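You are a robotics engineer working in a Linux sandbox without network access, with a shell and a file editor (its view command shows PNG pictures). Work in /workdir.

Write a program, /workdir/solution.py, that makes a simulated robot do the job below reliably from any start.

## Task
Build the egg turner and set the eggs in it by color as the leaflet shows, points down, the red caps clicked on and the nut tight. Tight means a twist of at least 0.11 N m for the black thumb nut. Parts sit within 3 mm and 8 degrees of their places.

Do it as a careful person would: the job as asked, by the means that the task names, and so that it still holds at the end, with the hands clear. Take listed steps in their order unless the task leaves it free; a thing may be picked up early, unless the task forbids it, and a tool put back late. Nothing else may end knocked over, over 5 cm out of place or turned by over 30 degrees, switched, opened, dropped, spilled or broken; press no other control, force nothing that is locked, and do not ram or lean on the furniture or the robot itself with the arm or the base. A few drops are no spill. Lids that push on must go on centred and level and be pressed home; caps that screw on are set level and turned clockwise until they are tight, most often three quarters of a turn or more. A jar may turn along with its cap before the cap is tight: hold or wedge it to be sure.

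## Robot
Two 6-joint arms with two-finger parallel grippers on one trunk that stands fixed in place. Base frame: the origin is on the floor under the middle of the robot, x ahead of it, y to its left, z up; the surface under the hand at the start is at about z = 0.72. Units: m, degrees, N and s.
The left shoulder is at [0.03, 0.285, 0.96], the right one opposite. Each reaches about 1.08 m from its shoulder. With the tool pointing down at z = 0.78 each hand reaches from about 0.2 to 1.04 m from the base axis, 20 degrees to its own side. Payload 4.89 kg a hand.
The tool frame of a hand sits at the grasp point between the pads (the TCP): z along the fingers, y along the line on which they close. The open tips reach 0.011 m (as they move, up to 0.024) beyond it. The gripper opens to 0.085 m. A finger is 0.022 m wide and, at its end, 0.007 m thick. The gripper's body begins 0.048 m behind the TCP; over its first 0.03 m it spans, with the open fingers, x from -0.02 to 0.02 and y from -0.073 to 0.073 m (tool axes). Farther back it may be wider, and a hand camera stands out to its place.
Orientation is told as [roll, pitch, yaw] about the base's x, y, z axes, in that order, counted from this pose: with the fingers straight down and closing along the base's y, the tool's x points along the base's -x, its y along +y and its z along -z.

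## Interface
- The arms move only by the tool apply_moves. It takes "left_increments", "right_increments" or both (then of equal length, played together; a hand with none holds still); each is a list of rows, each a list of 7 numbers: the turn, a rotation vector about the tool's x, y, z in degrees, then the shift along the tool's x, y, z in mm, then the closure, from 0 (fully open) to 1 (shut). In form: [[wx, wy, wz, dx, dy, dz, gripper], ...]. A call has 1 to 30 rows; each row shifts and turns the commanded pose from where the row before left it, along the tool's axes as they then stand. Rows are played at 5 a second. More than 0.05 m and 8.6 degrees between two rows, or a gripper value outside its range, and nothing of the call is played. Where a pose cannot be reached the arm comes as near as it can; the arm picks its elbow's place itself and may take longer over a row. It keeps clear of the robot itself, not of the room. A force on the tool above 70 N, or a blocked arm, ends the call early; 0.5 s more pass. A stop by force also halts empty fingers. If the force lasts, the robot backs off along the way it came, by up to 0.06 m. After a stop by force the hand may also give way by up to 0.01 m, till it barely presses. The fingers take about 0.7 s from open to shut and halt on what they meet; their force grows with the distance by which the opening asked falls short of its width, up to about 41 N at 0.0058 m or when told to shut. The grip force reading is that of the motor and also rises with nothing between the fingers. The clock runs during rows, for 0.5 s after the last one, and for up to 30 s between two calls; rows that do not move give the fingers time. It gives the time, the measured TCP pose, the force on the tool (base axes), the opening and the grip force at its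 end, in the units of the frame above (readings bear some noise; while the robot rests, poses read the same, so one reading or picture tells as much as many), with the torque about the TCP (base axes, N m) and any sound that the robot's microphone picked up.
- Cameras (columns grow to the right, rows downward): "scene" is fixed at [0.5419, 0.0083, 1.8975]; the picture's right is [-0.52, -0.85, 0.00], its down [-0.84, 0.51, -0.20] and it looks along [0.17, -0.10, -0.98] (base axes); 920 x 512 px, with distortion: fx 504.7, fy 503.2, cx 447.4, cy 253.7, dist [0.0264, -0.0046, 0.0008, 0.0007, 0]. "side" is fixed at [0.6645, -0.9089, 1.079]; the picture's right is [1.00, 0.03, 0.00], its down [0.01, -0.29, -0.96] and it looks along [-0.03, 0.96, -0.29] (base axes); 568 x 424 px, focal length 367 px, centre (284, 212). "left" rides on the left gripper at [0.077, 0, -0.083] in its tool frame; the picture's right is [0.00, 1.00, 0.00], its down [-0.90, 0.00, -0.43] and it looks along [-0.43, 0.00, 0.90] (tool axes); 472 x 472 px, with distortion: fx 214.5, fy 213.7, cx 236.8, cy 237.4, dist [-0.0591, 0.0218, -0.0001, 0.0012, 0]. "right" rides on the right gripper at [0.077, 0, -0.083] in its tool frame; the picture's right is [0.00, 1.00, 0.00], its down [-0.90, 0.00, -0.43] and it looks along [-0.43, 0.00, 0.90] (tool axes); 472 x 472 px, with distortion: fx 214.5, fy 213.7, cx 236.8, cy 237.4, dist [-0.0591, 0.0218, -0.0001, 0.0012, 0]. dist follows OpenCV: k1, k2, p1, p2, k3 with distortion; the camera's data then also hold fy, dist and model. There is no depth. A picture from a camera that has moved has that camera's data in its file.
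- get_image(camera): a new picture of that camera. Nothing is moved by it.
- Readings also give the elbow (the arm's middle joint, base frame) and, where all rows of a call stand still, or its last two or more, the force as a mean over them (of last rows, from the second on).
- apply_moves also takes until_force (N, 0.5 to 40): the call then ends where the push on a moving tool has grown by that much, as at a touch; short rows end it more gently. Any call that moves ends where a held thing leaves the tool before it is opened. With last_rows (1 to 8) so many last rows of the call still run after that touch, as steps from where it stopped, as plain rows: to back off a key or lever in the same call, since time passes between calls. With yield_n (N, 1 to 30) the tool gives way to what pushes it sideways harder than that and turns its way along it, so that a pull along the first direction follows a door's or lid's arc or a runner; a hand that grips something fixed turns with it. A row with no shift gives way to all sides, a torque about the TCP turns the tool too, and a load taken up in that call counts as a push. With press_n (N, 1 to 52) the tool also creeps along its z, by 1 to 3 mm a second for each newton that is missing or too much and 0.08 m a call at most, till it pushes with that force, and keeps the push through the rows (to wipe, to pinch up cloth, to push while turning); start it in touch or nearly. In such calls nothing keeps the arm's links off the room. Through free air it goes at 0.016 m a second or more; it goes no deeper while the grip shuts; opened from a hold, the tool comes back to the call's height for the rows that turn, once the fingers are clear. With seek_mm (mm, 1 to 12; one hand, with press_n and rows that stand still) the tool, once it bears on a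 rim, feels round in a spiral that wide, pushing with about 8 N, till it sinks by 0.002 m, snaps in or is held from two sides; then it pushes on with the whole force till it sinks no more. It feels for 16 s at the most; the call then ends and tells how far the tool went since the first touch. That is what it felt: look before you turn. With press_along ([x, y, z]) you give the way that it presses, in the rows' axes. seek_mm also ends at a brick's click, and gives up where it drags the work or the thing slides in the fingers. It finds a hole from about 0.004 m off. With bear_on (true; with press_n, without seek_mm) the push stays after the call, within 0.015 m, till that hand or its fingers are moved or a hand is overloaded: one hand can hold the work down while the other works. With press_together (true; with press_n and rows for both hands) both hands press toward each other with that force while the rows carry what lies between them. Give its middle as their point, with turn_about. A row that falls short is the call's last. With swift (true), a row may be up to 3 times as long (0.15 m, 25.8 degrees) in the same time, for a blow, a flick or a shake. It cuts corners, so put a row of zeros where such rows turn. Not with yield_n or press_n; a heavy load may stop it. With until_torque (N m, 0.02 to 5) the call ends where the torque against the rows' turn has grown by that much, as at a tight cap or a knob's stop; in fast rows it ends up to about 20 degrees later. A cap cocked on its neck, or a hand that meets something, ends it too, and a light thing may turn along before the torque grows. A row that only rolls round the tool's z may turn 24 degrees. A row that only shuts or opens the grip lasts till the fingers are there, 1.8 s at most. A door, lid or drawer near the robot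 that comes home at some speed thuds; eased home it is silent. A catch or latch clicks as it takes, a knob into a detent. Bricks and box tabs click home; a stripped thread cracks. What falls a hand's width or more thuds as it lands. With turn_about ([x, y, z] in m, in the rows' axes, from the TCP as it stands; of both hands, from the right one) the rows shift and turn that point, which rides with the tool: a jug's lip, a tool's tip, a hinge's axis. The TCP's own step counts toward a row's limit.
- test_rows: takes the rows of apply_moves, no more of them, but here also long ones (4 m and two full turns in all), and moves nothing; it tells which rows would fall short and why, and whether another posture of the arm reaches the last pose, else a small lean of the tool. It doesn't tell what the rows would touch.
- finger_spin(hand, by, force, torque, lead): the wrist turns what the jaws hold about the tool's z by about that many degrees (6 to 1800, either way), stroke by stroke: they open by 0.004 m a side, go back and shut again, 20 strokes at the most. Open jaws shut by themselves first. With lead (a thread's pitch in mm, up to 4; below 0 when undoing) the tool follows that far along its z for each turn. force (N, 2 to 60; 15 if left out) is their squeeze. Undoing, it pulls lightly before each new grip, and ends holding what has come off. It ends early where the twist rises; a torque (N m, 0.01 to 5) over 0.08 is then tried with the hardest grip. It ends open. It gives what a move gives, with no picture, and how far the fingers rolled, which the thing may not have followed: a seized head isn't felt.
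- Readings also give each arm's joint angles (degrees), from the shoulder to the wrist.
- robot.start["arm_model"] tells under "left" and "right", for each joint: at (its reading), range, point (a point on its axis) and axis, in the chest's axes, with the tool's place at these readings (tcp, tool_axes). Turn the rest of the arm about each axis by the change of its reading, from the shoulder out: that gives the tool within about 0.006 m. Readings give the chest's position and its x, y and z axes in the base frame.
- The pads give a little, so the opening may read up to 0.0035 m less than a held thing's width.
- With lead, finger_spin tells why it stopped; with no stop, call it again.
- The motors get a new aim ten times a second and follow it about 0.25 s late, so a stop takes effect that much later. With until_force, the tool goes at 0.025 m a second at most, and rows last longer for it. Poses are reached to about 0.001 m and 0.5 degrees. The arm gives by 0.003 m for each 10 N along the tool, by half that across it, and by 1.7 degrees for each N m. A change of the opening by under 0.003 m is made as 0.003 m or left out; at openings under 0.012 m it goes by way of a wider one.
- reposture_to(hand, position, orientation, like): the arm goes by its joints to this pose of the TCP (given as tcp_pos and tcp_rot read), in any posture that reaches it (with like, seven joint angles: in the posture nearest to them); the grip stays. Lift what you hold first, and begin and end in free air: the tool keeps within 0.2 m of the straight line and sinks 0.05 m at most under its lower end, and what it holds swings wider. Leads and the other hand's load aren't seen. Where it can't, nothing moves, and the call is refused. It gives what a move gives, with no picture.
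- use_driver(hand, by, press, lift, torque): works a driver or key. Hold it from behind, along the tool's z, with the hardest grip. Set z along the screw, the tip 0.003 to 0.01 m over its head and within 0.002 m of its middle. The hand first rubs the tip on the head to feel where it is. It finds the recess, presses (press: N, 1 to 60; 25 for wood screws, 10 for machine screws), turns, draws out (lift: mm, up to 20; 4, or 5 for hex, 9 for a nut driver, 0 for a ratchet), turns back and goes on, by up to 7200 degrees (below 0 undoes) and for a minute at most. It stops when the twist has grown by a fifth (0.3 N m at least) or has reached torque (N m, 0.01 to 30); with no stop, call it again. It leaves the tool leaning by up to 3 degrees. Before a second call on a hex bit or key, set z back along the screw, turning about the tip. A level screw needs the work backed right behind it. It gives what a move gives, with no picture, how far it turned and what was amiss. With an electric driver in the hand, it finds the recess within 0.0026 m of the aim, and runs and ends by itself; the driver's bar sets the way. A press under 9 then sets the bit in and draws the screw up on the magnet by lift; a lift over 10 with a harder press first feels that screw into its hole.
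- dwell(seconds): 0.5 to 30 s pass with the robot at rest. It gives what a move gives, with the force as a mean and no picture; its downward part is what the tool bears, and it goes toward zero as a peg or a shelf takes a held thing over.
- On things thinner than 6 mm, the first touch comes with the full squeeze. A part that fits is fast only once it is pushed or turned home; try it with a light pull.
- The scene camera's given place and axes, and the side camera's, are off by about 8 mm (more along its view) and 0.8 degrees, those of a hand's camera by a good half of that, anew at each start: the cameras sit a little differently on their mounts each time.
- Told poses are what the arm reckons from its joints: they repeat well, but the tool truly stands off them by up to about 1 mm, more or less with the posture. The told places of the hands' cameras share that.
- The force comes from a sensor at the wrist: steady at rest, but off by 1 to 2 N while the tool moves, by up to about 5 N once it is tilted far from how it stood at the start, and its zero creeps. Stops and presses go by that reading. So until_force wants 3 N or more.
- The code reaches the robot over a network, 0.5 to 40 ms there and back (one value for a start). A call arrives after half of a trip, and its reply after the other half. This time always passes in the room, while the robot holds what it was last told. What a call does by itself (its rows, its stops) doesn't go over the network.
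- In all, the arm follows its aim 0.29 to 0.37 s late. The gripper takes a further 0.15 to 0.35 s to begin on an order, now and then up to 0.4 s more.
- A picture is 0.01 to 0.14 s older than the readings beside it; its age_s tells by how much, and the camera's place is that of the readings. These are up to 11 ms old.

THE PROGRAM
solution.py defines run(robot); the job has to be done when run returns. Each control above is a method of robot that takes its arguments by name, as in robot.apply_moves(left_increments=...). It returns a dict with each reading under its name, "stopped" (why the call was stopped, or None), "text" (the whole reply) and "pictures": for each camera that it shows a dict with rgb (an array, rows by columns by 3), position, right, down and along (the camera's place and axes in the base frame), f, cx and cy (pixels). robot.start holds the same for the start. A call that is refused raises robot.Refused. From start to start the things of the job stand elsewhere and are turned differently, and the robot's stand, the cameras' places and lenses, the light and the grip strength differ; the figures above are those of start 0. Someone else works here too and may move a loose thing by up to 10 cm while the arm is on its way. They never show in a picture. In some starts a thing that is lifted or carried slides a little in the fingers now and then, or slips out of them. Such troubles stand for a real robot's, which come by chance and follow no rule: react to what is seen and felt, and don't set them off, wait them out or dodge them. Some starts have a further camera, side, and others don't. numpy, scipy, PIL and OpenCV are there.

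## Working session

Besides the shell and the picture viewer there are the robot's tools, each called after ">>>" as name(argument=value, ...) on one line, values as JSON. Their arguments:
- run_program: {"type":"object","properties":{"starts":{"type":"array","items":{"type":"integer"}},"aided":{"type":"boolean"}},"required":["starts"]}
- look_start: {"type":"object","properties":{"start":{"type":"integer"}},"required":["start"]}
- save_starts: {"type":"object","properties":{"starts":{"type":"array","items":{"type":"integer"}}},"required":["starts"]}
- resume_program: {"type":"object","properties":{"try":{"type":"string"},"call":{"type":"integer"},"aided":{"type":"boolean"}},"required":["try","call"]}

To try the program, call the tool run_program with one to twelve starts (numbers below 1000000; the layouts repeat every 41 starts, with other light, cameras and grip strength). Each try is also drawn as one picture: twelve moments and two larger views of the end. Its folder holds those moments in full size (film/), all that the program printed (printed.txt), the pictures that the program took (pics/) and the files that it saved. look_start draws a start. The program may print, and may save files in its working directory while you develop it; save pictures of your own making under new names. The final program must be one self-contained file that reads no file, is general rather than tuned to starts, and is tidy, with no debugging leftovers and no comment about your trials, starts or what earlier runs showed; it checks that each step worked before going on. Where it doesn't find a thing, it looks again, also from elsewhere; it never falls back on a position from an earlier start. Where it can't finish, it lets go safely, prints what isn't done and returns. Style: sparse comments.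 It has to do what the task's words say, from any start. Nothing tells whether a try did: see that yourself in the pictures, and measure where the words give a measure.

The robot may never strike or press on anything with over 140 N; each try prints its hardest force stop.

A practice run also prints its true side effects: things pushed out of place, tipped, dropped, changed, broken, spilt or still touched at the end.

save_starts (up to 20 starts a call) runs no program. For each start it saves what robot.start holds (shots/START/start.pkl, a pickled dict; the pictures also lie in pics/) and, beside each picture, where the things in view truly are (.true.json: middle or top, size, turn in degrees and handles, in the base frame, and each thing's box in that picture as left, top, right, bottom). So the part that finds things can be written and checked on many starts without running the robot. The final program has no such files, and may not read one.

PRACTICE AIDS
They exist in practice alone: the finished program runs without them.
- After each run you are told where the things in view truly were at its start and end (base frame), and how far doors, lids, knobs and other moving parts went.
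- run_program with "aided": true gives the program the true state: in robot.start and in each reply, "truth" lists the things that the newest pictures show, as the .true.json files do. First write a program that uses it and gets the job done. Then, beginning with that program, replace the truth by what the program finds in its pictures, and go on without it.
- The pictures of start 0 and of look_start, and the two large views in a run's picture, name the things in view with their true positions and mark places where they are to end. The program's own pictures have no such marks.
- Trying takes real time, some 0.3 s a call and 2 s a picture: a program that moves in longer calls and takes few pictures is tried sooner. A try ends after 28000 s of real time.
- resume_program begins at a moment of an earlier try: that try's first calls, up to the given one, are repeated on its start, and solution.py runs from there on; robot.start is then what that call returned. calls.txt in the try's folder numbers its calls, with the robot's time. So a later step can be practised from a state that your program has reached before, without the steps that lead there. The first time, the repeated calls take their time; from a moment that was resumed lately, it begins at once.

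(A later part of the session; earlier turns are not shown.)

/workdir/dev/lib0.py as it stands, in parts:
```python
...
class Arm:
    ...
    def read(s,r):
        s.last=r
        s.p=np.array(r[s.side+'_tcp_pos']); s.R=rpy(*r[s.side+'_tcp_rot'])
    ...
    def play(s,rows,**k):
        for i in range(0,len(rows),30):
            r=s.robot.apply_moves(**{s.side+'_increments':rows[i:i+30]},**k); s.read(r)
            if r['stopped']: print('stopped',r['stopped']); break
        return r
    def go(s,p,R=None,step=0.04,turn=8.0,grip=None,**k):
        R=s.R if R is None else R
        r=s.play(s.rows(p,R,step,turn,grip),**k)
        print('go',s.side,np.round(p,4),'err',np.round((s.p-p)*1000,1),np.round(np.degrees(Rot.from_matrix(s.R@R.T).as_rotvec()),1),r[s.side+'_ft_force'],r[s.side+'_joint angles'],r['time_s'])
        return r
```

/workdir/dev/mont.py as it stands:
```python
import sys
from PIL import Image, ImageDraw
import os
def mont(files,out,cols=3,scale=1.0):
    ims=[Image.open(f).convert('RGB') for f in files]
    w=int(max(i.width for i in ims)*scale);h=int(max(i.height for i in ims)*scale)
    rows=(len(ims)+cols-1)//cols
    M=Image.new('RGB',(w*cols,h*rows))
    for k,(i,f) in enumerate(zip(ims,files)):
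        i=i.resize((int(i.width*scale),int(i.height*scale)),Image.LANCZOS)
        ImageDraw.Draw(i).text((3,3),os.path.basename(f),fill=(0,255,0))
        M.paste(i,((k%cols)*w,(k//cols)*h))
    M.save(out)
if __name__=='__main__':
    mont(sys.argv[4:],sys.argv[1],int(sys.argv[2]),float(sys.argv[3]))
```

View /tmp/a.png

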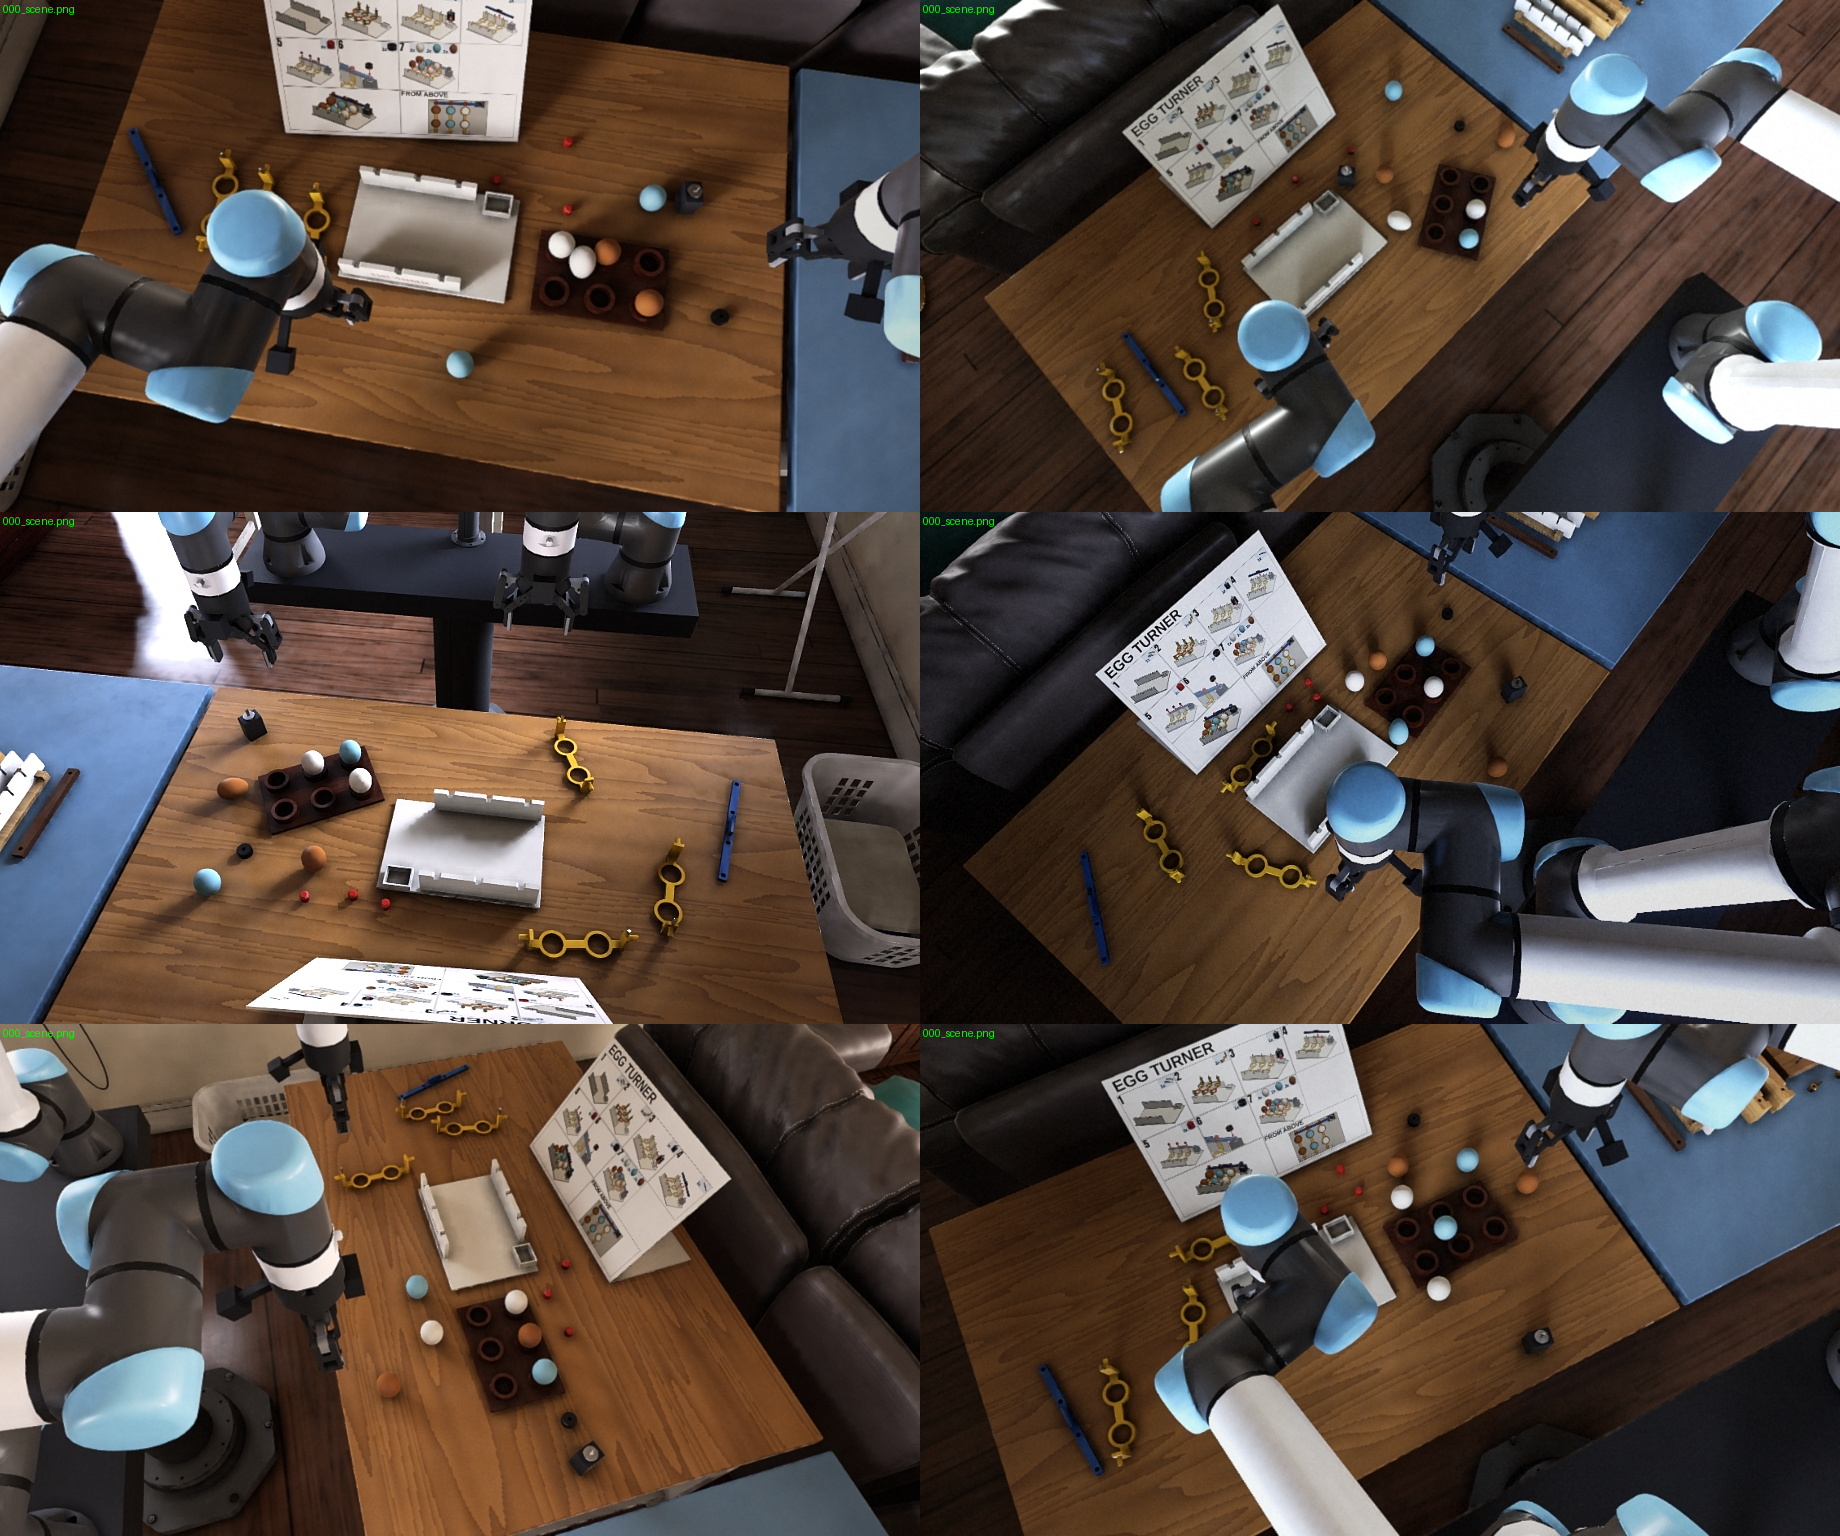

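```bash
cd /workdir
cat > dev/kin.py <<'E'
import numpy as np, cv2, pickle, time
from scipy.spatial.transform import Rotation as Rot
R0 = np.diag([-1.0, 1.0, -1.0])
def rpy(r,p,y): return Rot.from_euler('xyz',[r,p,y],degrees=True).as_matrix() @ R0
def ik(side,p,R):
    s=1 if side=='left' else -1
    W=np.array(p)-0.242*R[:,2]-[0.06,0.42*s,0.96]
    r=np.hypot(W[0],W[1])
    az=np.arctan2(W[1],W[0])+s*np.arcsin(0.134/r)
    u=np.array([np.cos(az),np.sin(az),0]); a=np.array([-np.sin(az),np.cos(az),0])
    n=np.cross(R[:,2],a); n/=np.linalg.norm(n)
    V=W-0.1*n
    d=np.hypot(V@u,V[2])
    c=(d*d-0.425**2-0.392**2)/(2*0.425*0.392)
    el=np.arccos(np.clip(c,-1,1))
    lift=np.arctan2(V@u,V[2])-np.arctan2(0.392*np.sin(el),0.425+0.392*np.cos(el))
    w1=lift+el+np.arctan2(n[2],n@u)
    w2=np.pi/2-s*np.arcsin(R[:,2]@a)
    w3=s*np.arctan2(n@R[:,1],-n@R[:,0])*-1
    return np.degrees([-s*az,lift,el,w1,w2,w3]),0.817-d
if __name__=='__main__':
    for a in [('right',[0.75,-0.05,1.0],rpy(0,-30,0)),('right',[0.8,-0.3,0.9],rpy(0,0,0)),('left',[0.92,0.4,0.82],rpy(0,0,0)),('right',[0.94,0.08,0.9],rpy(0,-30,0)),('right',[0.91,-0.06,0.815],rpy(0,0,0))]:
        print(np.round(ik(*a)[0],1),ik(*a)[1])
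E
python3 dev/kin.py
cat > dev/ex2.py <<'E'
def run(robot):
    L,Rr=Arm(robot,'left'),Arm(robot,'right')
    log=[]
    t0=time.time()
    def shot(a,tag=''):
        r=robot.get_image(camera=a.side); log.append(dict(tag=tag,side=a.side,pic=r['pictures'][a.side],read={k:v for k,v in a.last.items() if k not in('pictures','truth')},truth=r.get('truth')))
    def show(a,t): print(t,a.p,a.last[a.side+'_tcp_rot'],a.last[a.side+'_joint angles'],a.last[a.side+'_opening'],a.last['time_s'],round(time.time()-t0,1))
    z=[0,0,0,0,0,0,0]
    Rr.go([0.55,-0.45,1.0])
    show(Rr,'a')
    for i in range(3): Rr.play([z]); show(Rr,'zero')
    for i in range(4): Rr.play([[0,0,0,0.3,0,0,0]]); show(Rr,'dx.3')
    for i in range(3): Rr.play([[0,0,0,0,0,0.3,0]]); show(Rr,'dz.3')
    for i in range(2):
        Rr.play([[0,0,0,0,45,0,0]]*3); show(Rr,'+135'); Rr.play([z]); show(Rr,'zero')
        Rr.play([[0,0,0,0,-45,0,0]]*3); show(Rr,'-135'); Rr.play([z]); show(Rr,'zero')
    Rr.read(robot.dwell(seconds=20)); show(Rr,'dwell')
    Rr.play([z]*30); show(Rr,'30 zero')
    def look(a,p,yaw,pitch,tag,roll=0):
        R=Rot.from_euler('z',yaw,degrees=True).as_matrix()@rpy(roll,pitch,0)
        q,m=ik(a.side,p,R)
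        if m<0.004: print('skip',tag,p,m); return
        top=max(a.p[2],p[2])
        if np.linalg.norm(a.p[:2]-p[:2])>0.03 or np.linalg.norm(a.R-R)>0.3:
            top=max(top,0.88)
            rows=a.rows([a.p[0],a.p[1],top],a.R); p0,Rq=a.p,a.R
            a.p=np.array([a.p[0],a.p[1],top]); rows+=a.rows([p[0],p[1],top],R)
            a.p=np.array([p[0],p[1],top]); a.R=R; rows+=a.rows(p,R)
        else: rows=a.rows(p,R)
        a.play(rows+[[0,0,0,0,0,0,a.grip]]*2)
        print(tag,np.round((a.p-p)*1000,1),np.round(q,1),a.last[a.side+'_joint angles']); shot(a,tag)
    # the right camera is the sharper one
    L.go([0.5,0.55,1.05])
    for yaw in (0,60,120,-60,-120):
        look(Rr,np.array([0.76,-0.02,0.90]),yaw,0,'frame')
    look(Rr,np.array([0.76,0.0,0.90]),0,0,'frame')
    for g in (0.25,0.5,0.75,1.0,0.0):
        Rr.grip=g; Rr.play([[0,0,0,0,0,0,g]]*5); show(Rr,'grip'); shot(Rr,'grip')
    look(Rr,np.array([0.74,0.03,0.81]),0,0,'slot')
    look(Rr,np.array([0.70,0.03,0.80]),0,-25,'slot')
    look(Rr,np.array([0.89,-0.03,0.81]),0,-15,'slot')
    look(Rr,np.array([0.89,-0.11,0.79]),0,-15,'pocket')
    look(Rr,np.array([0.84,-0.11,0.81]),90,0,'pocket')
    look(Rr,np.array([0.76,-0.03,0.82]),90,-15,'side')
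    look(Rr,np.array([1.0,-0.29,0.83]),0,-25,'motor')
    look(Rr,np.array([1.05,-0.29,0.85]),0,-35,'motor')
    look(Rr,np.array([0.97,-0.29,0.78]),0,-30,'motor')
    look(Rr,np.array([0.96,-0.33,0.80]),40,-30,'motor')
    look(Rr,np.array([0.93,-0.38,0.775]),0,-20,'nut')
    look(Rr,np.array([0.885,-0.41,0.775]),60,-15,'nut')
    look(Rr,np.array([0.96,-0.14,0.775]),0,-25,'cap')
    look(Rr,np.array([0.56,-0.28,0.81]),90,-30,'egg')
    look(Rr,np.array([0.50,-0.36,0.79]),60,-30,'egg')
    look(Rr,np.array([0.76,-0.30,0.83]),0,0,'board')
    look(Rr,np.array([0.70,-0.30,0.81]),0,-25,'board')
    look(Rr,np.array([0.55,-0.45,1.0]),0,0,'park')
    for p,yaw,pitch in [([0.76,0.21,0.83],0,0),([0.82,0.21,0.83],0,0),([0.742,0.20,0.83],-90,0),([0.742,0.21,0.83],90,0),([0.742,0.17,0.83],-90,-20),([0.68,0.21,0.82],0,-20),([0.79,0.49,0.82],90,-20),([0.66,0.48,0.82],90,-20),([0.726,0.46,0.80],100,-25)]:
        look(L,np.array(p),yaw,pitch,'cradle')
    for p,yaw,pitch in [([0.92,0.41,0.80],0,0),([0.92,0.41,0.80],-77,0),([0.90,0.42,0.81],103,0),([0.86,0.39,0.81],13,-20),([0.99,0.42,0.78],13,-20)]:
        look(L,np.array(p),yaw,pitch,'bar')
    look(L,np.array([0.5,0.55,1.05]),0,0,'park')
    for yaw in (0,60,120,-60,-120):
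        look(L,np.array([0.76,0.04,0.90]),yaw,0,'frame')
    look(L,np.array([0.76,0.04,0.90]),0,0,'frame')
    for g in (0.25,0.5,0.75,1.0,0.0):
        L.grip=g; L.play([[0,0,0,0,0,0,g]]*5); show(L,'grip'); shot(L,'grip')
    pickle.dump(log,open('log.pkl','wb'))
E
(cat dev/lib0.py; sed '/^if __name__/,$d' dev/kin.py; cat dev/ex2.py) > solution.py
```

```text
[ 21.6  31.2  83.1 142.5  79.4  19. ] 0.20533342010678957
[ -1.1  40.   71.6 111.5  90.   -1.1] 0.15393942718907905
[ -7.6  61.   44.4 105.4  90.   -7.6] 0.060361608477191964
[ 24.9  81.9   1.7 111.3  77.8  21.9] 8.667400784667656e-05
[14.6 83.2  0.  83.2 90.  14.6] -0.002078770123856488
```

```bash
cd /workdir; sed -i 's/w2=np.pi\/2-s\*/w2=np.pi\/2+s*/' dev/kin.py; (cat dev/lib0.py; sed '/^if __name__/,$d' dev/kin.py; cat dev/ex2.py) > solution.py
```

```text
(no output)
```

>>> run_program(starts=[0], aided=true)

```text
start 0: the program ran to its end; ended at 226 s after 132 calls; force stops 0; side effects: none; picture: runs/004_start0/film.png
truly, at the start (base frame, m): yellow egg cradle middle [0.742, 0.21, 0.752], turned -94.0 degrees; yellow egg cradle middle [0.818, 0.305, 0.752], turned -86.0 degrees; yellow egg cradle middle [0.726, 0.503, 0.752], turned -79.0 degrees; turner motor middle [1.02, -0.289, 0.758], turned 98.0 degrees; blue link bar middle [0.922, 0.406, 0.731], turned -167.0 degrees; brown setting egg middle [0.803, -0.295, 0.758], turned -90.0 degrees; brown setting egg middle [0.52, -0.302, 0.748], turned 93.0 degrees; blue setting egg middle [0.728, -0.22, 0.758], turned -90.0 degrees; blue setting egg middle [0.803, -0.37, 0.758], turned -90.0 degrees; white setting egg middle [0.868, -0.268, 0.748], turned 109.0 degrees; white setting egg middle [0.575, -0.201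, 0.748], turned -72.0 degrees; red pin cap middle [0.96, -0.019, 0.728], turned 59.0 degrees; red pin cap middle [0.926, -0.107, 0.728], turned -85.0 degrees; red pin cap middle [0.947, -0.164, 0.728], turned 133.0 degrees; black thumb nut middle [0.883, -0.374, 0.727], turned 156.0 degrees; six-cup egg board middle [0.765, -0.295, 0.732], turned -90.0 degrees
truly, at the end (base frame, m): yellow egg cradle middle [0.742, 0.21, 0.752], turned -94.0 degrees; yellow egg cradle middle [0.818, 0.305, 0.752], turned -86.0 degrees; yellow egg cradle middle [0.726, 0.503, 0.752], turned -79.0 degrees; turner motor middle [1.02, -0.289, 0.758], turned 98.0 degrees; blue link bar middle [0.922, 0.406, 0.731], turned -167.0 degrees; brown setting egg middle [0.803, -0.295, 0.758], turned -90.0 degrees; brown setting egg middle [0.52, -0.302, 0.748], turned 93.0 degrees; blue setting egg middle [0.728, -0.22, 0.758], turned -90.0 degrees; blue setting egg middle [0.803, -0.37, 0.758], turned -90.0 degrees; white setting egg middle [0.868, -0.268, 0.748], turned 109.0 degrees; white setting egg middle [0.575, -0.201, 0.748], turned -72.0 degrees; red pin cap middle [0.96, -0.019, 0.728], turned 59.0 degrees; red pin cap middle [0.926, -0.107, 0.728], turned -85.0 degrees; red pin cap middle [0.947, -0.164, 0.728], turned 133.0 degrees; black thumb nut middle [0.883, -0.374, 0.727], turned 156.0 degrees; egg turner frame middle [0.79, 0.0, 0.751], turned -90.0 degrees
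 114.9, 90.0, 5.7]
cradle [ 0.6  0.1 -0.6] [  7.1  40.2  82.6 122.8  90.  -82.9] [7.2, 40.4, 0.0, 82.4, 122.7, 90.2, -82.9]
cradle [-0.6 -7.5 50.4] [  6.3  39.9  83.2 123.1  90.   96.3] [7.1, 36.7, 0.0, 80.4, 117.2, 90.6, -175.2]
cradle [ 0.4  0.5 -0.5] [  2.8  39.9  86.2 127.   70.  -87. ] [2.8, 39.9, 0.0, 86.1, 126.9, 70.2, -87.1]
cradle [0.2 0.  0.3] [  7.9  31.8 109.9 161.5  92.7   7.4] [7.9, 31.8, 0.0, 110.0, 161.9, 92.7, 7.6]
cradle [ 0.5 -0.3 -0.2] [ -9.6  44.1  80.7 128.3 109.7  79.8] [-9.5, 44.2, 0.0, 80.6, 128.2, 109.8, 79.8]
cradle [ 0.3 -0.2  0.3] [-10.7  30.6 106.  140.5 109.6  78.6] [-10.7, 30.6, 0.0, 106.0, 140.5, 109.7, 78.6]
cradle [-0.5  0.6 -0.4] [ -6.2  41.   90.3 129.5 114.9  94.2] [-6.3, 40.9, 0.0, 90.3, 129.4, 114.7, 94.3]
bar [ 0.2 -0.8 -0.4] [ -8.3  62.1  45.3 107.4  90.   -8.3] [-8.2, 62.2, 0.0, 45.2, 107.3, 90.2, -8.3]
bar [ 0.2  0.2 -0.6] [ -8.3  62.1  45.3 107.4  90.  -85.3] [-8.3, 62.2, 0.0, 45.1, 107.2, 89.9, -85.6]
bar [ 9.8 -5.8 70.6] [ -9.2  58.   51.8 109.8  90.   93.8] [-8.6, 56.2, 0.0, 44.6, 101.1, 90.2, -175.3]
bar [-0.4  0.3  0.1] [ -6.8  46.9  82.2 149.   92.1   5.8] [-6.9, 46.8, 0.0, 82.1, 148.5, 92.0, 6.0]
bar [ 0.1 -0.4  0.5] [ -7.8  65.8  48.5 134.2  91.8   4.9] [-7.8, 65.7, 0.0, 48.7, 134.4, 91.6, 4.6]
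park [-0.1 -2.4  0.8] [-33.4  -5.7 109.1 103.4  90.  -33.4] [-33.2, -5.8, 0.0, 109.0, 103.1, 90.1, -33.2]
frame [ 0.8  1.6 -0.5] [ 18.8  46.6  59.7 106.3  90.   18.8] [18.7, 46.7, 0.0, 59.6, 106.1, 90.0, 18.6]
frame [0.  0.2 0.7] [ 18.8  46.6  59.7 106.3  90.   78.8] [18.8, 46.6, 0.0, 59.6, 106.1, 89.9, 78.9]
frame [ 0.1  0.  -0.4] [ 18.8  46.6  59.7 106.3  90.  138.8] [18.8, 46.4, 0.0, 60.1, 106.9, 89.9, 138.6]
frame [ 0.1  0.1 -0.1] [ 18.8  46.6  59.7 106.3  90.  -41.2] [18.8, 46.6, 0.0, 59.7, 106.3, 90.1, -40.9]
frame [ 0.1  0.1 -0.1] [  18.8   46.6   59.7  106.3   90.  -101.2] [18.8, 46.6, 0.0, 59.7, 106.4, 90.0, -101.3]
frame [0. 0. 0.] [ 18.8  46.6  59.7 106.3  90.   18.8] [18.9, 46.7, 0.0, 59.6, 106.2, 90.2, 18.7]
grip [0.76 0.04 0.9 ] [0.2, 0.0, -0.1] [18.9, 46.7, 0.0, 59.6, 106.2, 90.2, 18.7] 0.0645 216.8 331.0
grip [0.76 0.04 0.9 ] [0.2, 0.0, -0.1] [18.9, 46.7, 0.0, 59.6, 106.2, 90.2, 18.7] 0.0424 219.0 333.4
grip [0.76 0.04 0.9 ] [0.2, 0.0, -0.1] [18.9, 46.7, 0.0, 59.6, 106.2, 90.2, 18.7] 0.0213 221.1 337.3
grip [0.76 0.04 0.9 ] [0.2, 0.0, -0.1] [18.9, 46.7, 0.0, 59.6, 106.2, 90.2, 18.7] 0.0 223.2 340.2
grip [0.76 0.04 0.9 ] [0.2, 0.0, -0.1] [18.9, 46.7, 0.0, 59.6, 106.2, 90.2, 18.7] 0.0848 226.0 343.4
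```

```bash
cd /workdir; ls runs; cat runs/$(ls runs | tail -1)/printed.txt
```

```text
003_start0
004_start0
go right [ 0.55 -0.45  1.  ] err [-0.4 -0.2  0.7] [ 0.1 -0.1 -0. ] [0.0, 0.9, 0.0] [-19.4, 0.9, 0.0, 110.4, 111.2, 89.9, -19.4] 1.4
a [ 0.5496 -0.4502  1.0007] [0.1, 0.0, 0.0] [-19.4, 0.9, 0.0, 110.4, 111.2, 89.9, -19.4] 0.0853 1.4 2.0
zero [ 0.5497 -0.4501  1.0007] [0.0, 0.1, 0.0] [-19.3, 1.0, 0.0, 110.3, 111.2, 90.1, -19.3] 0.0853 2.3 3.1
zero [ 0.5497 -0.4501  1.0007] [0.0, 0.1, 0.0] [-19.3, 1.0, 0.0, 110.3, 111.2, 90.0, -19.3] 0.0853 3.2 4.4
zero [ 0.5497 -0.4501  1.0007] [0.0, 0.1, 0.0] [-19.3, 1.0, 0.0, 110.3, 111.2, 90.0, -19.3] 0.0853 4.1 5.8
dx.3 [ 0.5497 -0.4501  1.0007] [0.0, 0.1, 0.0] [-19.3, 1.0, 0.0, 110.3, 111.2, 90.0, -19.3] 0.0853 5.0 7.1
dx.3 [ 0.5497 -0.4501  1.0007] [0.0, 0.1, 0.0] [-19.3, 1.0, 0.0, 110.3, 111.2, 90.0, -19.3] 0.0853 5.9 8.5
dx.3 [ 0.549  -0.4493  1.0005] [0.0, 0.1, 0.0] [-19.3, 0.8, 0.0, 110.4, 111.2, 90.0, -19.3] 0.0853 6.8 10.1
dx.3 [ 0.549  -0.4493  1.0005] [0.0, 0.1, 0.0] [-19.3, 0.8, 0.0, 110.4, 111.2, 90.0, -19.3] 0.0853 7.7 11.4
dz.3 [ 0.5483 -0.45    0.9998] [0.0, 0.1, 0.0] [-19.4, 0.8, 0.0, 110.6, 111.3, 90.0, -19.4] 0.0853 8.6 12.5
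dz.3 [ 0.5484 -0.45    0.9998] [0.0, 0.1, 0.0] [-19.4, 0.8, 0.0, 110.6, 111.3, 90.0, -19.4] 0.0853 9.5 13.8
dz.3 [ 0.5484 -0.45    0.9998] [0.0, 0.1, 0.0] [-19.4, 0.8, 0.0, 110.6, 111.3, 90.0, -19.3] 0.0853 10.4 15.1
+135 [ 0.5484 -0.3145  0.9992] [-0.2, 0.1, 0.0] [-3.3, 2.3, 0.0, 109.1, 111.4, 90.2, -3.3] 0.0853 11.7 17.0
zero [ 0.5486 -0.3147  0.9991] [0.0, 0.1, 0.0] [-3.4, 2.3, 0.0, 109.2, 111.4, 90.0, -3.4] 0.0853 12.6 19.0
-135 [ 0.5487 -0.4498  0.9993] [0.2, 0.1, 0.0] [-19.4, 0.9, 0.0, 110.6, 111.3, 89.9, -19.4] 0.0853 13.9 21.2
zero [ 0.5487 -0.4499  0.9992] [0.0, 0.1, 0.0] [-19.4, 0.9, 0.0, 110.6, 111.4, 90.1, -19.3] 0.0853 14.8 22.6
+135 [ 0.5486 -0.3144  0.9991] [-0.2, 0.1, 0.0] [-3.3, 2.3, 0.0, 109.1, 111.3, 90.2, -3.3] 0.0853 16.1 24.2
zero [ 0.5484 -0.3145  0.999 ] [0.0, 0.1, 0.0] [-3.4, 2.3, 0.0, 109.2, 111.4, 90.0, -3.3] 0.0853 17.1 25.2
-135 [ 0.5482 -0.45    0.9992] [0.2, 0.1, 0.0] [-19.5, 0.8, 0.0, 110.7, 111.3, 89.9, -19.4] 0.0853 18.4 28.0
zero [ 0.5482 -0.45    0.9991] [0.0, 0.1, 0.0] [-19.4, 0.8, 0.0, 110.7, 111.4, 90.1, -19.3] 0.0853 19.3 29.0
dwell [ 0.5482 -0.45    0.9991] [0.0, 0.1, 0.0] [-19.4, 0.8, 0.0, 110.7, 111.4, 90.0, -19.3] 0.0853 39.8 56.4
30 zero [ 0.5482 -0.45    0.9991] [0.0, 0.1, 0.0] [-19.4, 0.8, 0.0, 110.7, 111.4, 90.0, -19.3] 0.0853 46.5 63.5
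go left [0.5  0.55 1.05] err [ 0.1 -0.7  0. ] [-0.2  0.   0. ] [0.4, 0.7, -0.2] [-33.4, -5.7, 0.0, 109.1, 103.3, 89.9, -33.5] 49.2
frame [-0.3 -0.7 -0.2] [ 20.2  48.1  56.9 105.   90.   20.2] [20.2, 48.1, 0.0, 57.0, 105.0, 90.0, 20.2]
frame [ 0.1  0.2 -0.2] [ 20.2  48.1  56.9 105.   90.  -39.8] [20.2, 48.2, 0.0, 56.7, 104.8, 90.0, -39.7]
frame [0.1 0.2 0.2] [ 20.2  48.1  56.9 105.   90.  -99.8] [20.2, 48.1, 0.0, 57.0, 105.2, 90.1, -99.9]
frame [-0.1  1.9 -0.3] [ 20.2  48.1  56.9 105.   90.   80.2] [20.3, 48.1, 0.0, 57.0, 105.3, 90.0, -175.5]
frame [-0.6  3.1  0.1] [ 20.2  48.1  56.9 105.   90.  140.2] [20.4, 48.2, 0.0, 56.9, 105.2, 90.1, -175.4]
frame [ -0.7 -16.9   0.1] [ 21.5  49.7  53.9 103.7  90.   21.5] [20.5, 48.0, 0.0, 57.2, 105.8, 90.5, -175.2]
grip [ 0.7585 -0.0163  0.9002] [0.4, 0.6, -164.2] [20.6, 48.0, 0.0, 57.3, 105.8, 90.5, -175.2] 0.0645 67.3 95.5
grip [ 0.7585 -0.0163  0.9003] [0.4, 0.6, -164.2] [20.6, 48.0, 0.0, 57.3, 105.8, 90.5, -175.2] 0.0421 69.4 99.1
grip [ 0.7585 -0.0163  0.9003] [0.4, 0.6, -164.2] [20.6, 48.0, 0.0, 57.3, 105.8, 90.5, -175.2] 0.0213 71.5 102.4
grip [ 0.7585 -0.0163  0.9003] [0.4, 0.6, -164.2] [20.6, 48.0, 0.0, 57.3, 105.8, 90.5, -175.2] 0.0 73.9 106.7
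grip [ 0.7585 -0.0163  0.9003] [0.4, 0.6, -164.2] [20.6, 48.0, 0.0, 57.3, 105.8, 90.5, -175.2] 0.0848 76.6 110.8
slot [ 18.9 -45.4  89.9] [ 24.   54.2  59.3 113.5  90.   24. ] [20.7, 48.1, 0.0, 57.1, 105.7, 90.5, -175.1]
slot [ 58.2 -44.9  99.9] [ 28.9  46.9  86.4 155.5 101.8  26.6] [20.8, 48.3, 0.0, 56.6, 105.0, 90.8, -175.5]
slot [-131.4   16.2   90. ] [ 18.   64.1  44.7 123.1  94.6  17.4] [20.9, 48.4, 0.0, 56.4, 104.9, 90.8, -175.4]
pocket [-131.5   96.   110.9] [ 12.7  60.1  56.2 130.9  93.3  12.3] [21.0, 48.3, 0.0, 56.6, 105.3, 91.2, -175.3]
pocket [-0.2  0.2 -0.4] [ 12.5  57.9  52.  109.9  90.  -77.5] [12.5, 58.1, 0.0, 51.8, 109.6, 89.9, -77.7]
side [ 0.5  0.7 -0.3] [ 15.1  48.9  70.6 123.5  75.5 -74.4] [15.2, 49.0, 0.0, 70.3, 123.2, 75.7, -74.4]
motor [-1.3 -1.7 -0.5] [ -0.3  63.7  47.5 136.2  89.9  -0.2] [-0.4, 63.4, 0.0, 48.2, 136.7, 89.9, 0.0]
motor [-0.4 -0.1  0.5] [ -0.3  68.8  39.4 143.2  89.8  -0.2] [-0.2, 68.8, 0.0, 39.3, 142.8, 90.0, 0.0]
motor [ 0.2 -0.8 -0.2] [ -0.3  62.3  61.6 153.8  89.9  -0.3] [-0.4, 62.3, 0.0, 61.8, 154.4, 89.6, -0.6]
motor [0.4 0.9 0.1] [ -8.7  59.6  61.3 141.8  67.9 -44.6] [-8.5, 59.6, 0.0, 61.0, 141.3, 68.3, -44.4]
nut [-0.1 -0.5 -0.5] [ -6.9  57.5  66.7 144.   87.7  -6.5] [-7.0, 57.5, 0.0, 67.0, 144.5, 87.5, -6.5]
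nut [-0.1  0.2 -0.3] [-12.9  55.   66.1 125.6  75.7 -72.3] [-12.9, 55.0, 0.0, 66.1, 125.7, 75.7, -72.4]
cap [0.5 0.  0.5] [ 10.2  67.2  48.9 140.7  94.3   9.3] [10.2, 67.2, 0.0, 48.7, 140.5, 94.4, 9.2]
egg [-0.3  0.4  0.5] [ -13.4   21.9  123.2  137.5   60.9 -105.3] [-13.4, 21.9, 0.0, 123.2, 137.3, 60.7, -105.1]
egg [-0.6 -0.3  0.1] [-27.3  17.2 143.1 161.9  60.  -86.8] [-27.3, 17.1, 0.0, 143.2, 162.0, 60.2, -87.2]
board [-0.1 -0.2 -0.8] [ -1.1  39.5  83.9 123.4  90.   -1.1] [-1.2, 39.6, 0.0, 83.8, 123.2, 89.9, -1.4]
board [ 0.   0.6 -0.2] [ -1.5  33.  114.2 172.2  89.4  -1.4] [-1.4, 33.0, 0.0, 114.2, 172.2, 89.5, -1.2]
park [-0.1 -0.2  0.7] [-19.3   1.  110.4 111.4  90.  -19.3] [-19.4, 0.8, 0.0, 110.5, 111.6, 90.0, -19.4]
cradle [-0.5  1.8 -2. ] [  6.1  41.9  79.5 121.4  90.    6.1] [6.0, 41.9, 0.0, 79.8, 121.7, 90.0, 6.0]
cradle [ 0.  -0.4  0.5] [  5.7  49.2  65.8 115.   90.    5.7] [5.7, 49.2, 0.0, 65.7, 114.9, 90.0, 5.7]
cradle [ 0.6  0.1 -0.6] [  7.1  40.2  82.6 122.8  90.  -82.9] [7.2, 40.4, 0.0, 82.4, 122.7, 90.2, -82.9]
cradle [-0.6 -7.5 50.4] [  6.3  39.9  83.2 123.1  90.   96.3] [7.1, 36.7, 0.0, 80.4, 117.2, 90.6, -175.2]
cradle [ 0.4  0.5 -0.5] [  2.8  39.9  86.2 127.   70.  -87. ] [2.8, 39.9, 0.0, 86.1, 126.9, 70.2, -87.1]
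cradle [0.2 0.  0.3] [  7.9  31.8 109.9 161.5  92.7   7.4] [7.9, 31.8, 0.0, 110.0, 161.9, 92.7, 7.6]
cradle [ 0.5 -0.3 -0.2] [ -9.6  44.1  80.7 128.3 109.7  79.8] [-9.5, 44.2, 0.0, 80.6, 128.2, 109.8, 79.8]
cradle [ 0.3 -0.2  0.3] [-10.7  30.6 106.  140.5 109.6  78.6] [-10.7, 30.6, 0.0, 106.0, 140.5, 109.7, 78.6]
cradle [-0.5  0.6 -0.4] [ -6.2  41.   90.3 129.5 114.9  94.2] [-6.3, 40.9, 0.0, 90.3, 129.4, 114.7, 94.3]
bar [ 0.2 -0.8 -0.4] [ -8.3  62.1  45.3 107.4  90.   -8.3] [-8.2, 62.2, 0.0, 45.2, 107.3, 90.2, -8.3]
bar [ 0.2  0.2 -0.6] [ -8.3  62.1  45.3 107.4  90.  -85.3] [-8.3, 62.2, 0.0, 45.1, 107.2, 89.9, -85.6]
bar [ 9.8 -5.8 70.6] [ -9.2  58.   51.8 109.8  90.   93.8] [-8.6, 56.2, 0.0, 44.6, 101.1, 90.2, -175.3]
bar [-0.4  0.3  0.1] [ -6.8  46.9  82.2 149.   92.1   5.8] [-6.9, 46.8, 0.0, 82.1, 148.5, 92.0, 6.0]
bar [ 0.1 -0.4  0.5] [ -7.8  65.8  48.5 134.2  91.8   4.9] [-7.8, 65.7, 0.0, 48.7, 134.4, 91.6, 4.6]
park [-0.1 -2.4  0.8] [-33.4  -5.7 109.1 103.4  90.  -33.4] [-33.2, -5.8, 0.0, 109.0, 103.1, 90.1, -33.2]
frame [ 0.8  1.6 -0.5] [ 18.8  46.6  59.7 106.3  90.   18.8] [18.7, 46.7, 0.0, 59.6, 106.1, 90.0, 18.6]
frame [0.  0.2 0.7] [ 18.8  46.6  59.7 106.3  90.   78.8] [18.8, 46.6, 0.0, 59.6, 106.1, 89.9, 78.9]
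frame [ 0.1  0.  -0.4] [ 18.8  46.6  59.7 106.3  90.  138.8] [18.8, 46.4, 0.0, 60.1, 106.9, 89.9, 138.6]
frame [ 0.1  0.1 -0.1] [ 18.8  46.6  59.7 106.3  90.  -41.2] [18.8, 46.6, 0.0, 59.7, 106.3, 90.1, -40.9]
frame [ 0.1  0.1 -0.1] [  18.8   46.6   59.7  106.3   90.  -101.2] [18.8, 46.6, 0.0, 59.7, 106.4, 90.0, -101.3]
frame [0. 0. 0.] [ 18.8  46.6  59.7 106.3  90.   18.8] [18.9, 46.7, 0.0, 59.6, 106.2, 90.2, 18.7]
grip [0.76 0.04 0.9 ] [0.2, 0.0, -0.1] [18.9, 46.7, 0.0, 59.6, 106.2, 90.2, 18.7] 0.0645 216.8 331.0
grip [0.76 0.04 0.9 ] [0.2, 0.0, -0.1] [18.9, 46.7, 0.0, 59.6, 106.2, 90.2, 18.7] 0.0424 219.0 333.4
grip [0.76 0.04 0.9 ] [0.2, 0.0, -0.1] [18.9, 46.7, 0.0, 59.6, 106.2, 90.2, 18.7] 0.0213 221.1 337.3
grip [0.76 0.04 0.9 ] [0.2, 0.0, -0.1] [18.9, 46.7, 0.0, 59.6, 106.2, 90.2, 18.7] 0.0 223.2 340.2
grip [0.76 0.04 0.9 ] [0.2, 0.0, -0.1] [18.9, 46.7, 0.0, 59.6, 106.2, 90.2, 18.7] 0.0848 226.0 343.4
```

```bash
cd /workdir
cat > dev/show.py <<'E'
import pickle,sys,numpy as np,cv2
def show(log,idx,out,cols=3,scale=1.3,gamma=0.7,crop=None):
    ims=[]
    for i in idx:
        im=log[i]['pic']['rgb']
        if crop: im=im[crop[1]:crop[3],crop[0]:crop[2]]
        im=(255*(im/255.)**gamma).astype(np.uint8)
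        im=cv2.resize(im,None,fx=scale,fy=scale,interpolation=cv2.INTER_CUBIC)
        cv2.putText(im,f"{i} {log[i]['tag']}",(4,16),0,0.6,(0,255,0),1); ims.append(im)
    while len(ims)%cols: ims.append(ims[0]*0)
    M=np.vstack([np.hstack(ims[i:i+cols]) for i in range(0,len(ims),cols)])
    cv2.imwrite(out,M[...,::-1])
if __name__=='__main__':
    log=pickle.load(open(sys.argv[1],'rb'))
    show(log,eval(sys.argv[2]),'/tmp/a.png',int(sys.argv[3]),float(sys.argv[4]),crop=eval(sys.argv[5]) if len(sys.argv)>5 else None)
E
python3 -c "
import pickle
log=pickle.load(open('runs/004_start0/log.pkl','rb'))
print([(i,l['tag']) for i,l in enumerate(log)])"
python3 dev/show.py runs/004_start0/log.pkl "[15,16,17,18,19,20,21,22,23]" 3 1.3 "(0,0,472,400)"
```

```text
[(0, 'frame'), (1, 'frame'), (2, 'frame'), (3, 'frame'), (4, 'frame'), (5, 'frame'), (6, 'grip'), (7, 'grip'), (8, 'grip'), (9, 'grip'), (10, 'grip'), (11, 'slot'), (12, 'slot'), (13, 'slot'), (14, 'pocket'), (15, 'pocket'), (16, 'side'), (17, 'motor'), (18, 'motor'), (19, 'motor'), (20, 'motor'), (21, 'nut'), (22, 'nut'), (23, 'cap'), (24, 'egg'), (25, 'egg'), (26, 'board'), (27, 'board'), (28, 'park'), (29, 'cradle'), (30, 'cradle'), (31, 'cradle'), (32, 'cradle'), (33, 'cradle'), (34, 'cradle'), (35, 'cradle'), (36, 'cradle'), (37, 'cradle'), (38, 'bar'), (39, 'bar'), (40, 'bar'), (41, 'bar'), (42, 'bar'), (43, 'park'), (44, 'frame'), (45, 'frame'), (46, 'frame'), (47, 'frame'), (48, 'frame'), (49, 'frame'), (50, 'grip'), (51, 'grip'), (52, 'grip'), (53, 'grip'), (54, 'grip')]
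```

View /tmp/a.png

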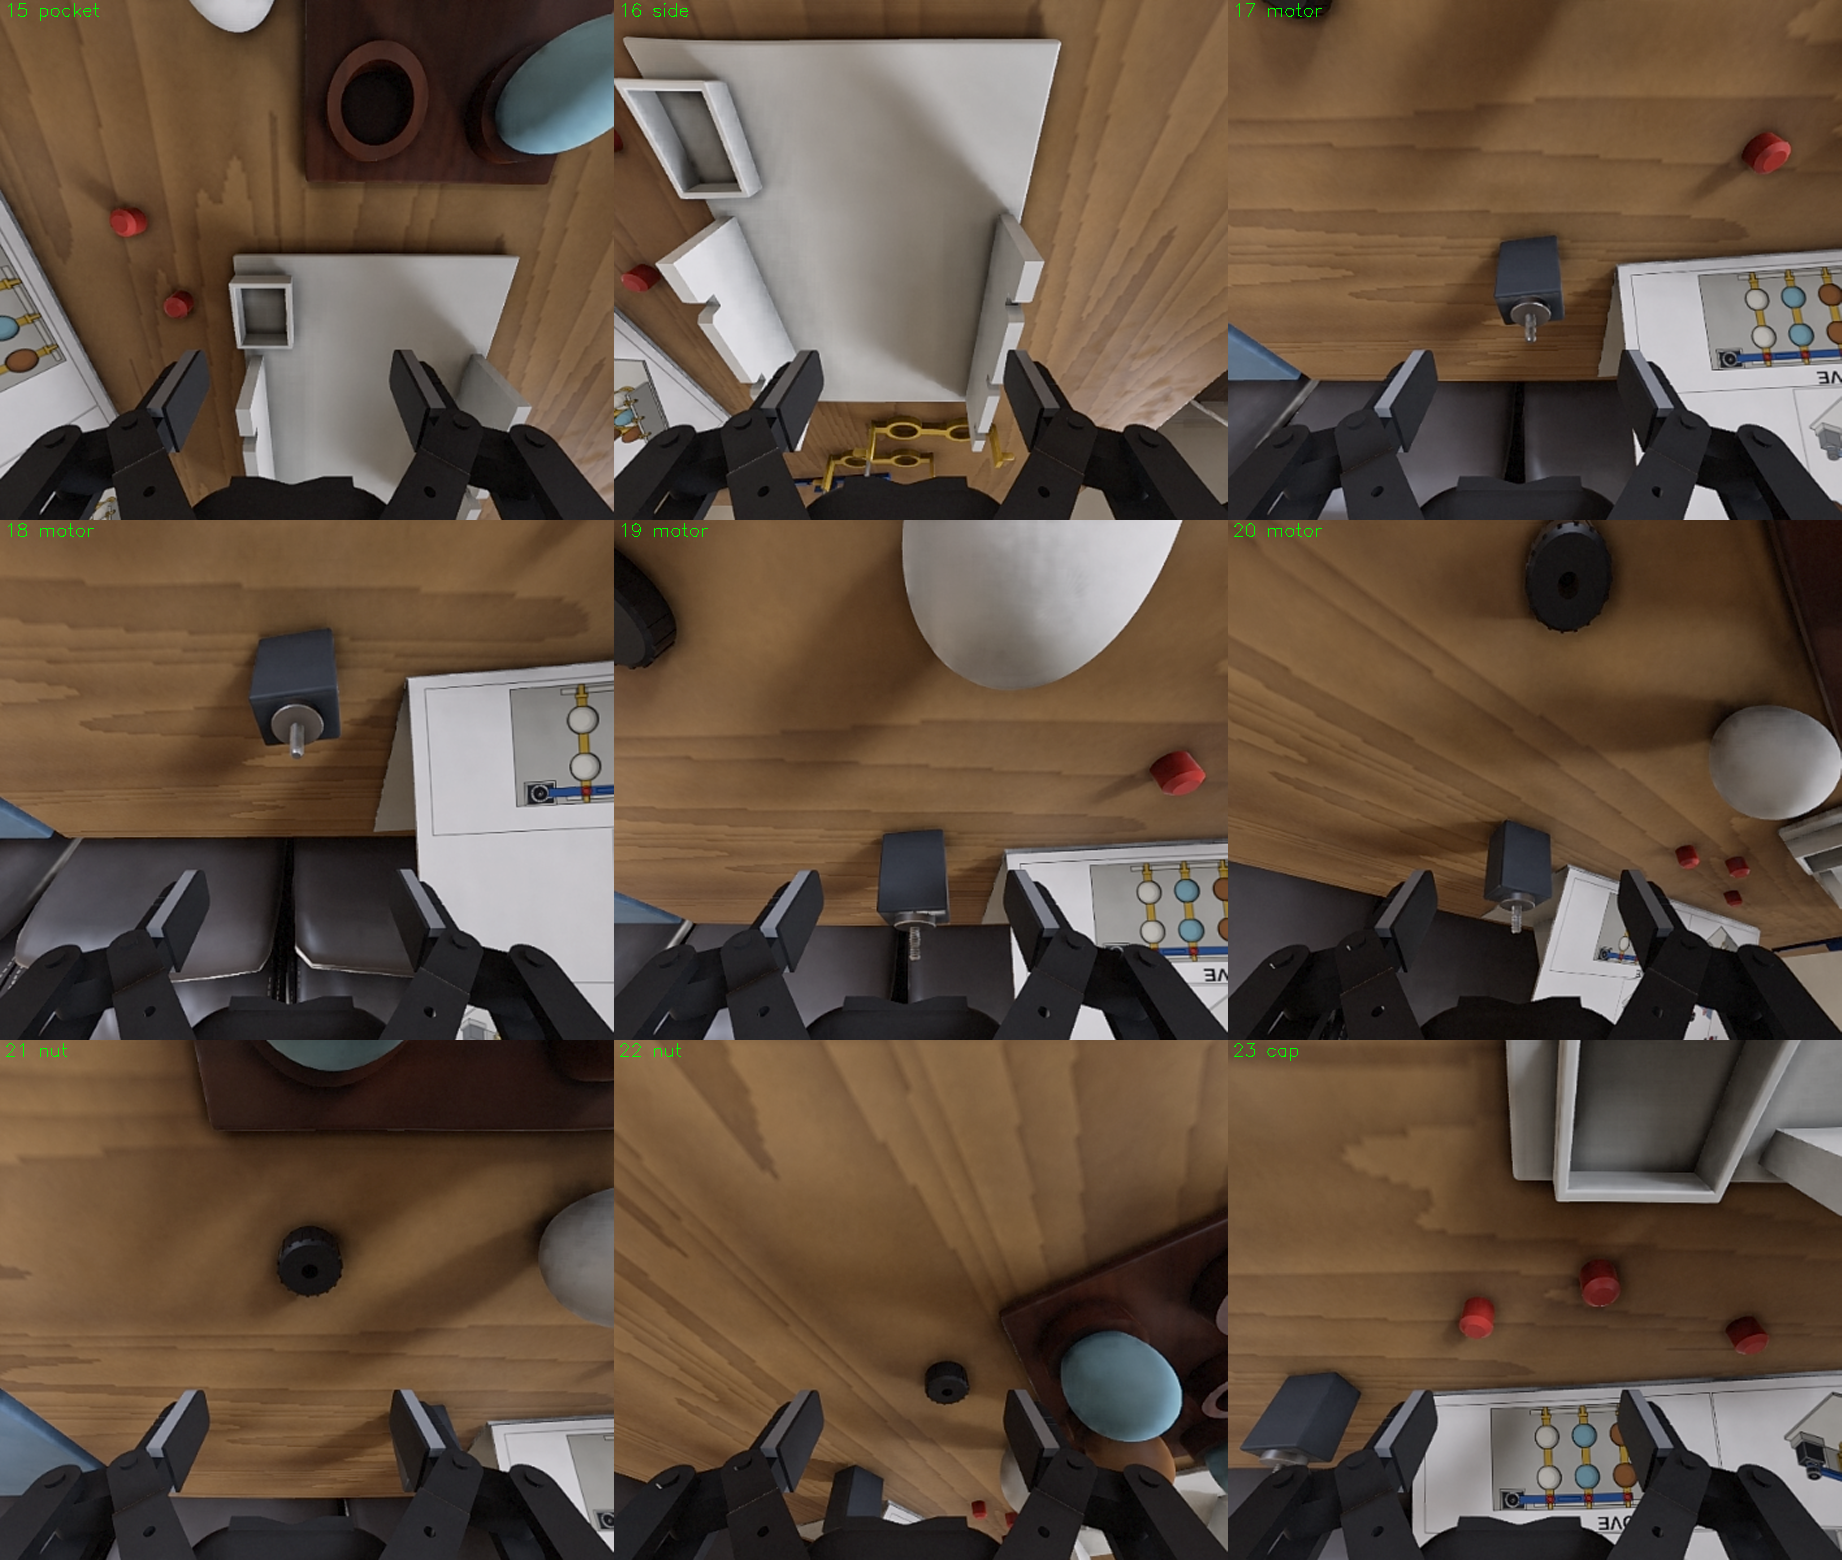

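```bash
cd /workdir; python3 dev/show.py runs/004_start0/log.pkl "[29,30,31,33,35,36,39,42,25]" 3 1.3 "(0,0,472,360)"
```

```text
(no output)
```

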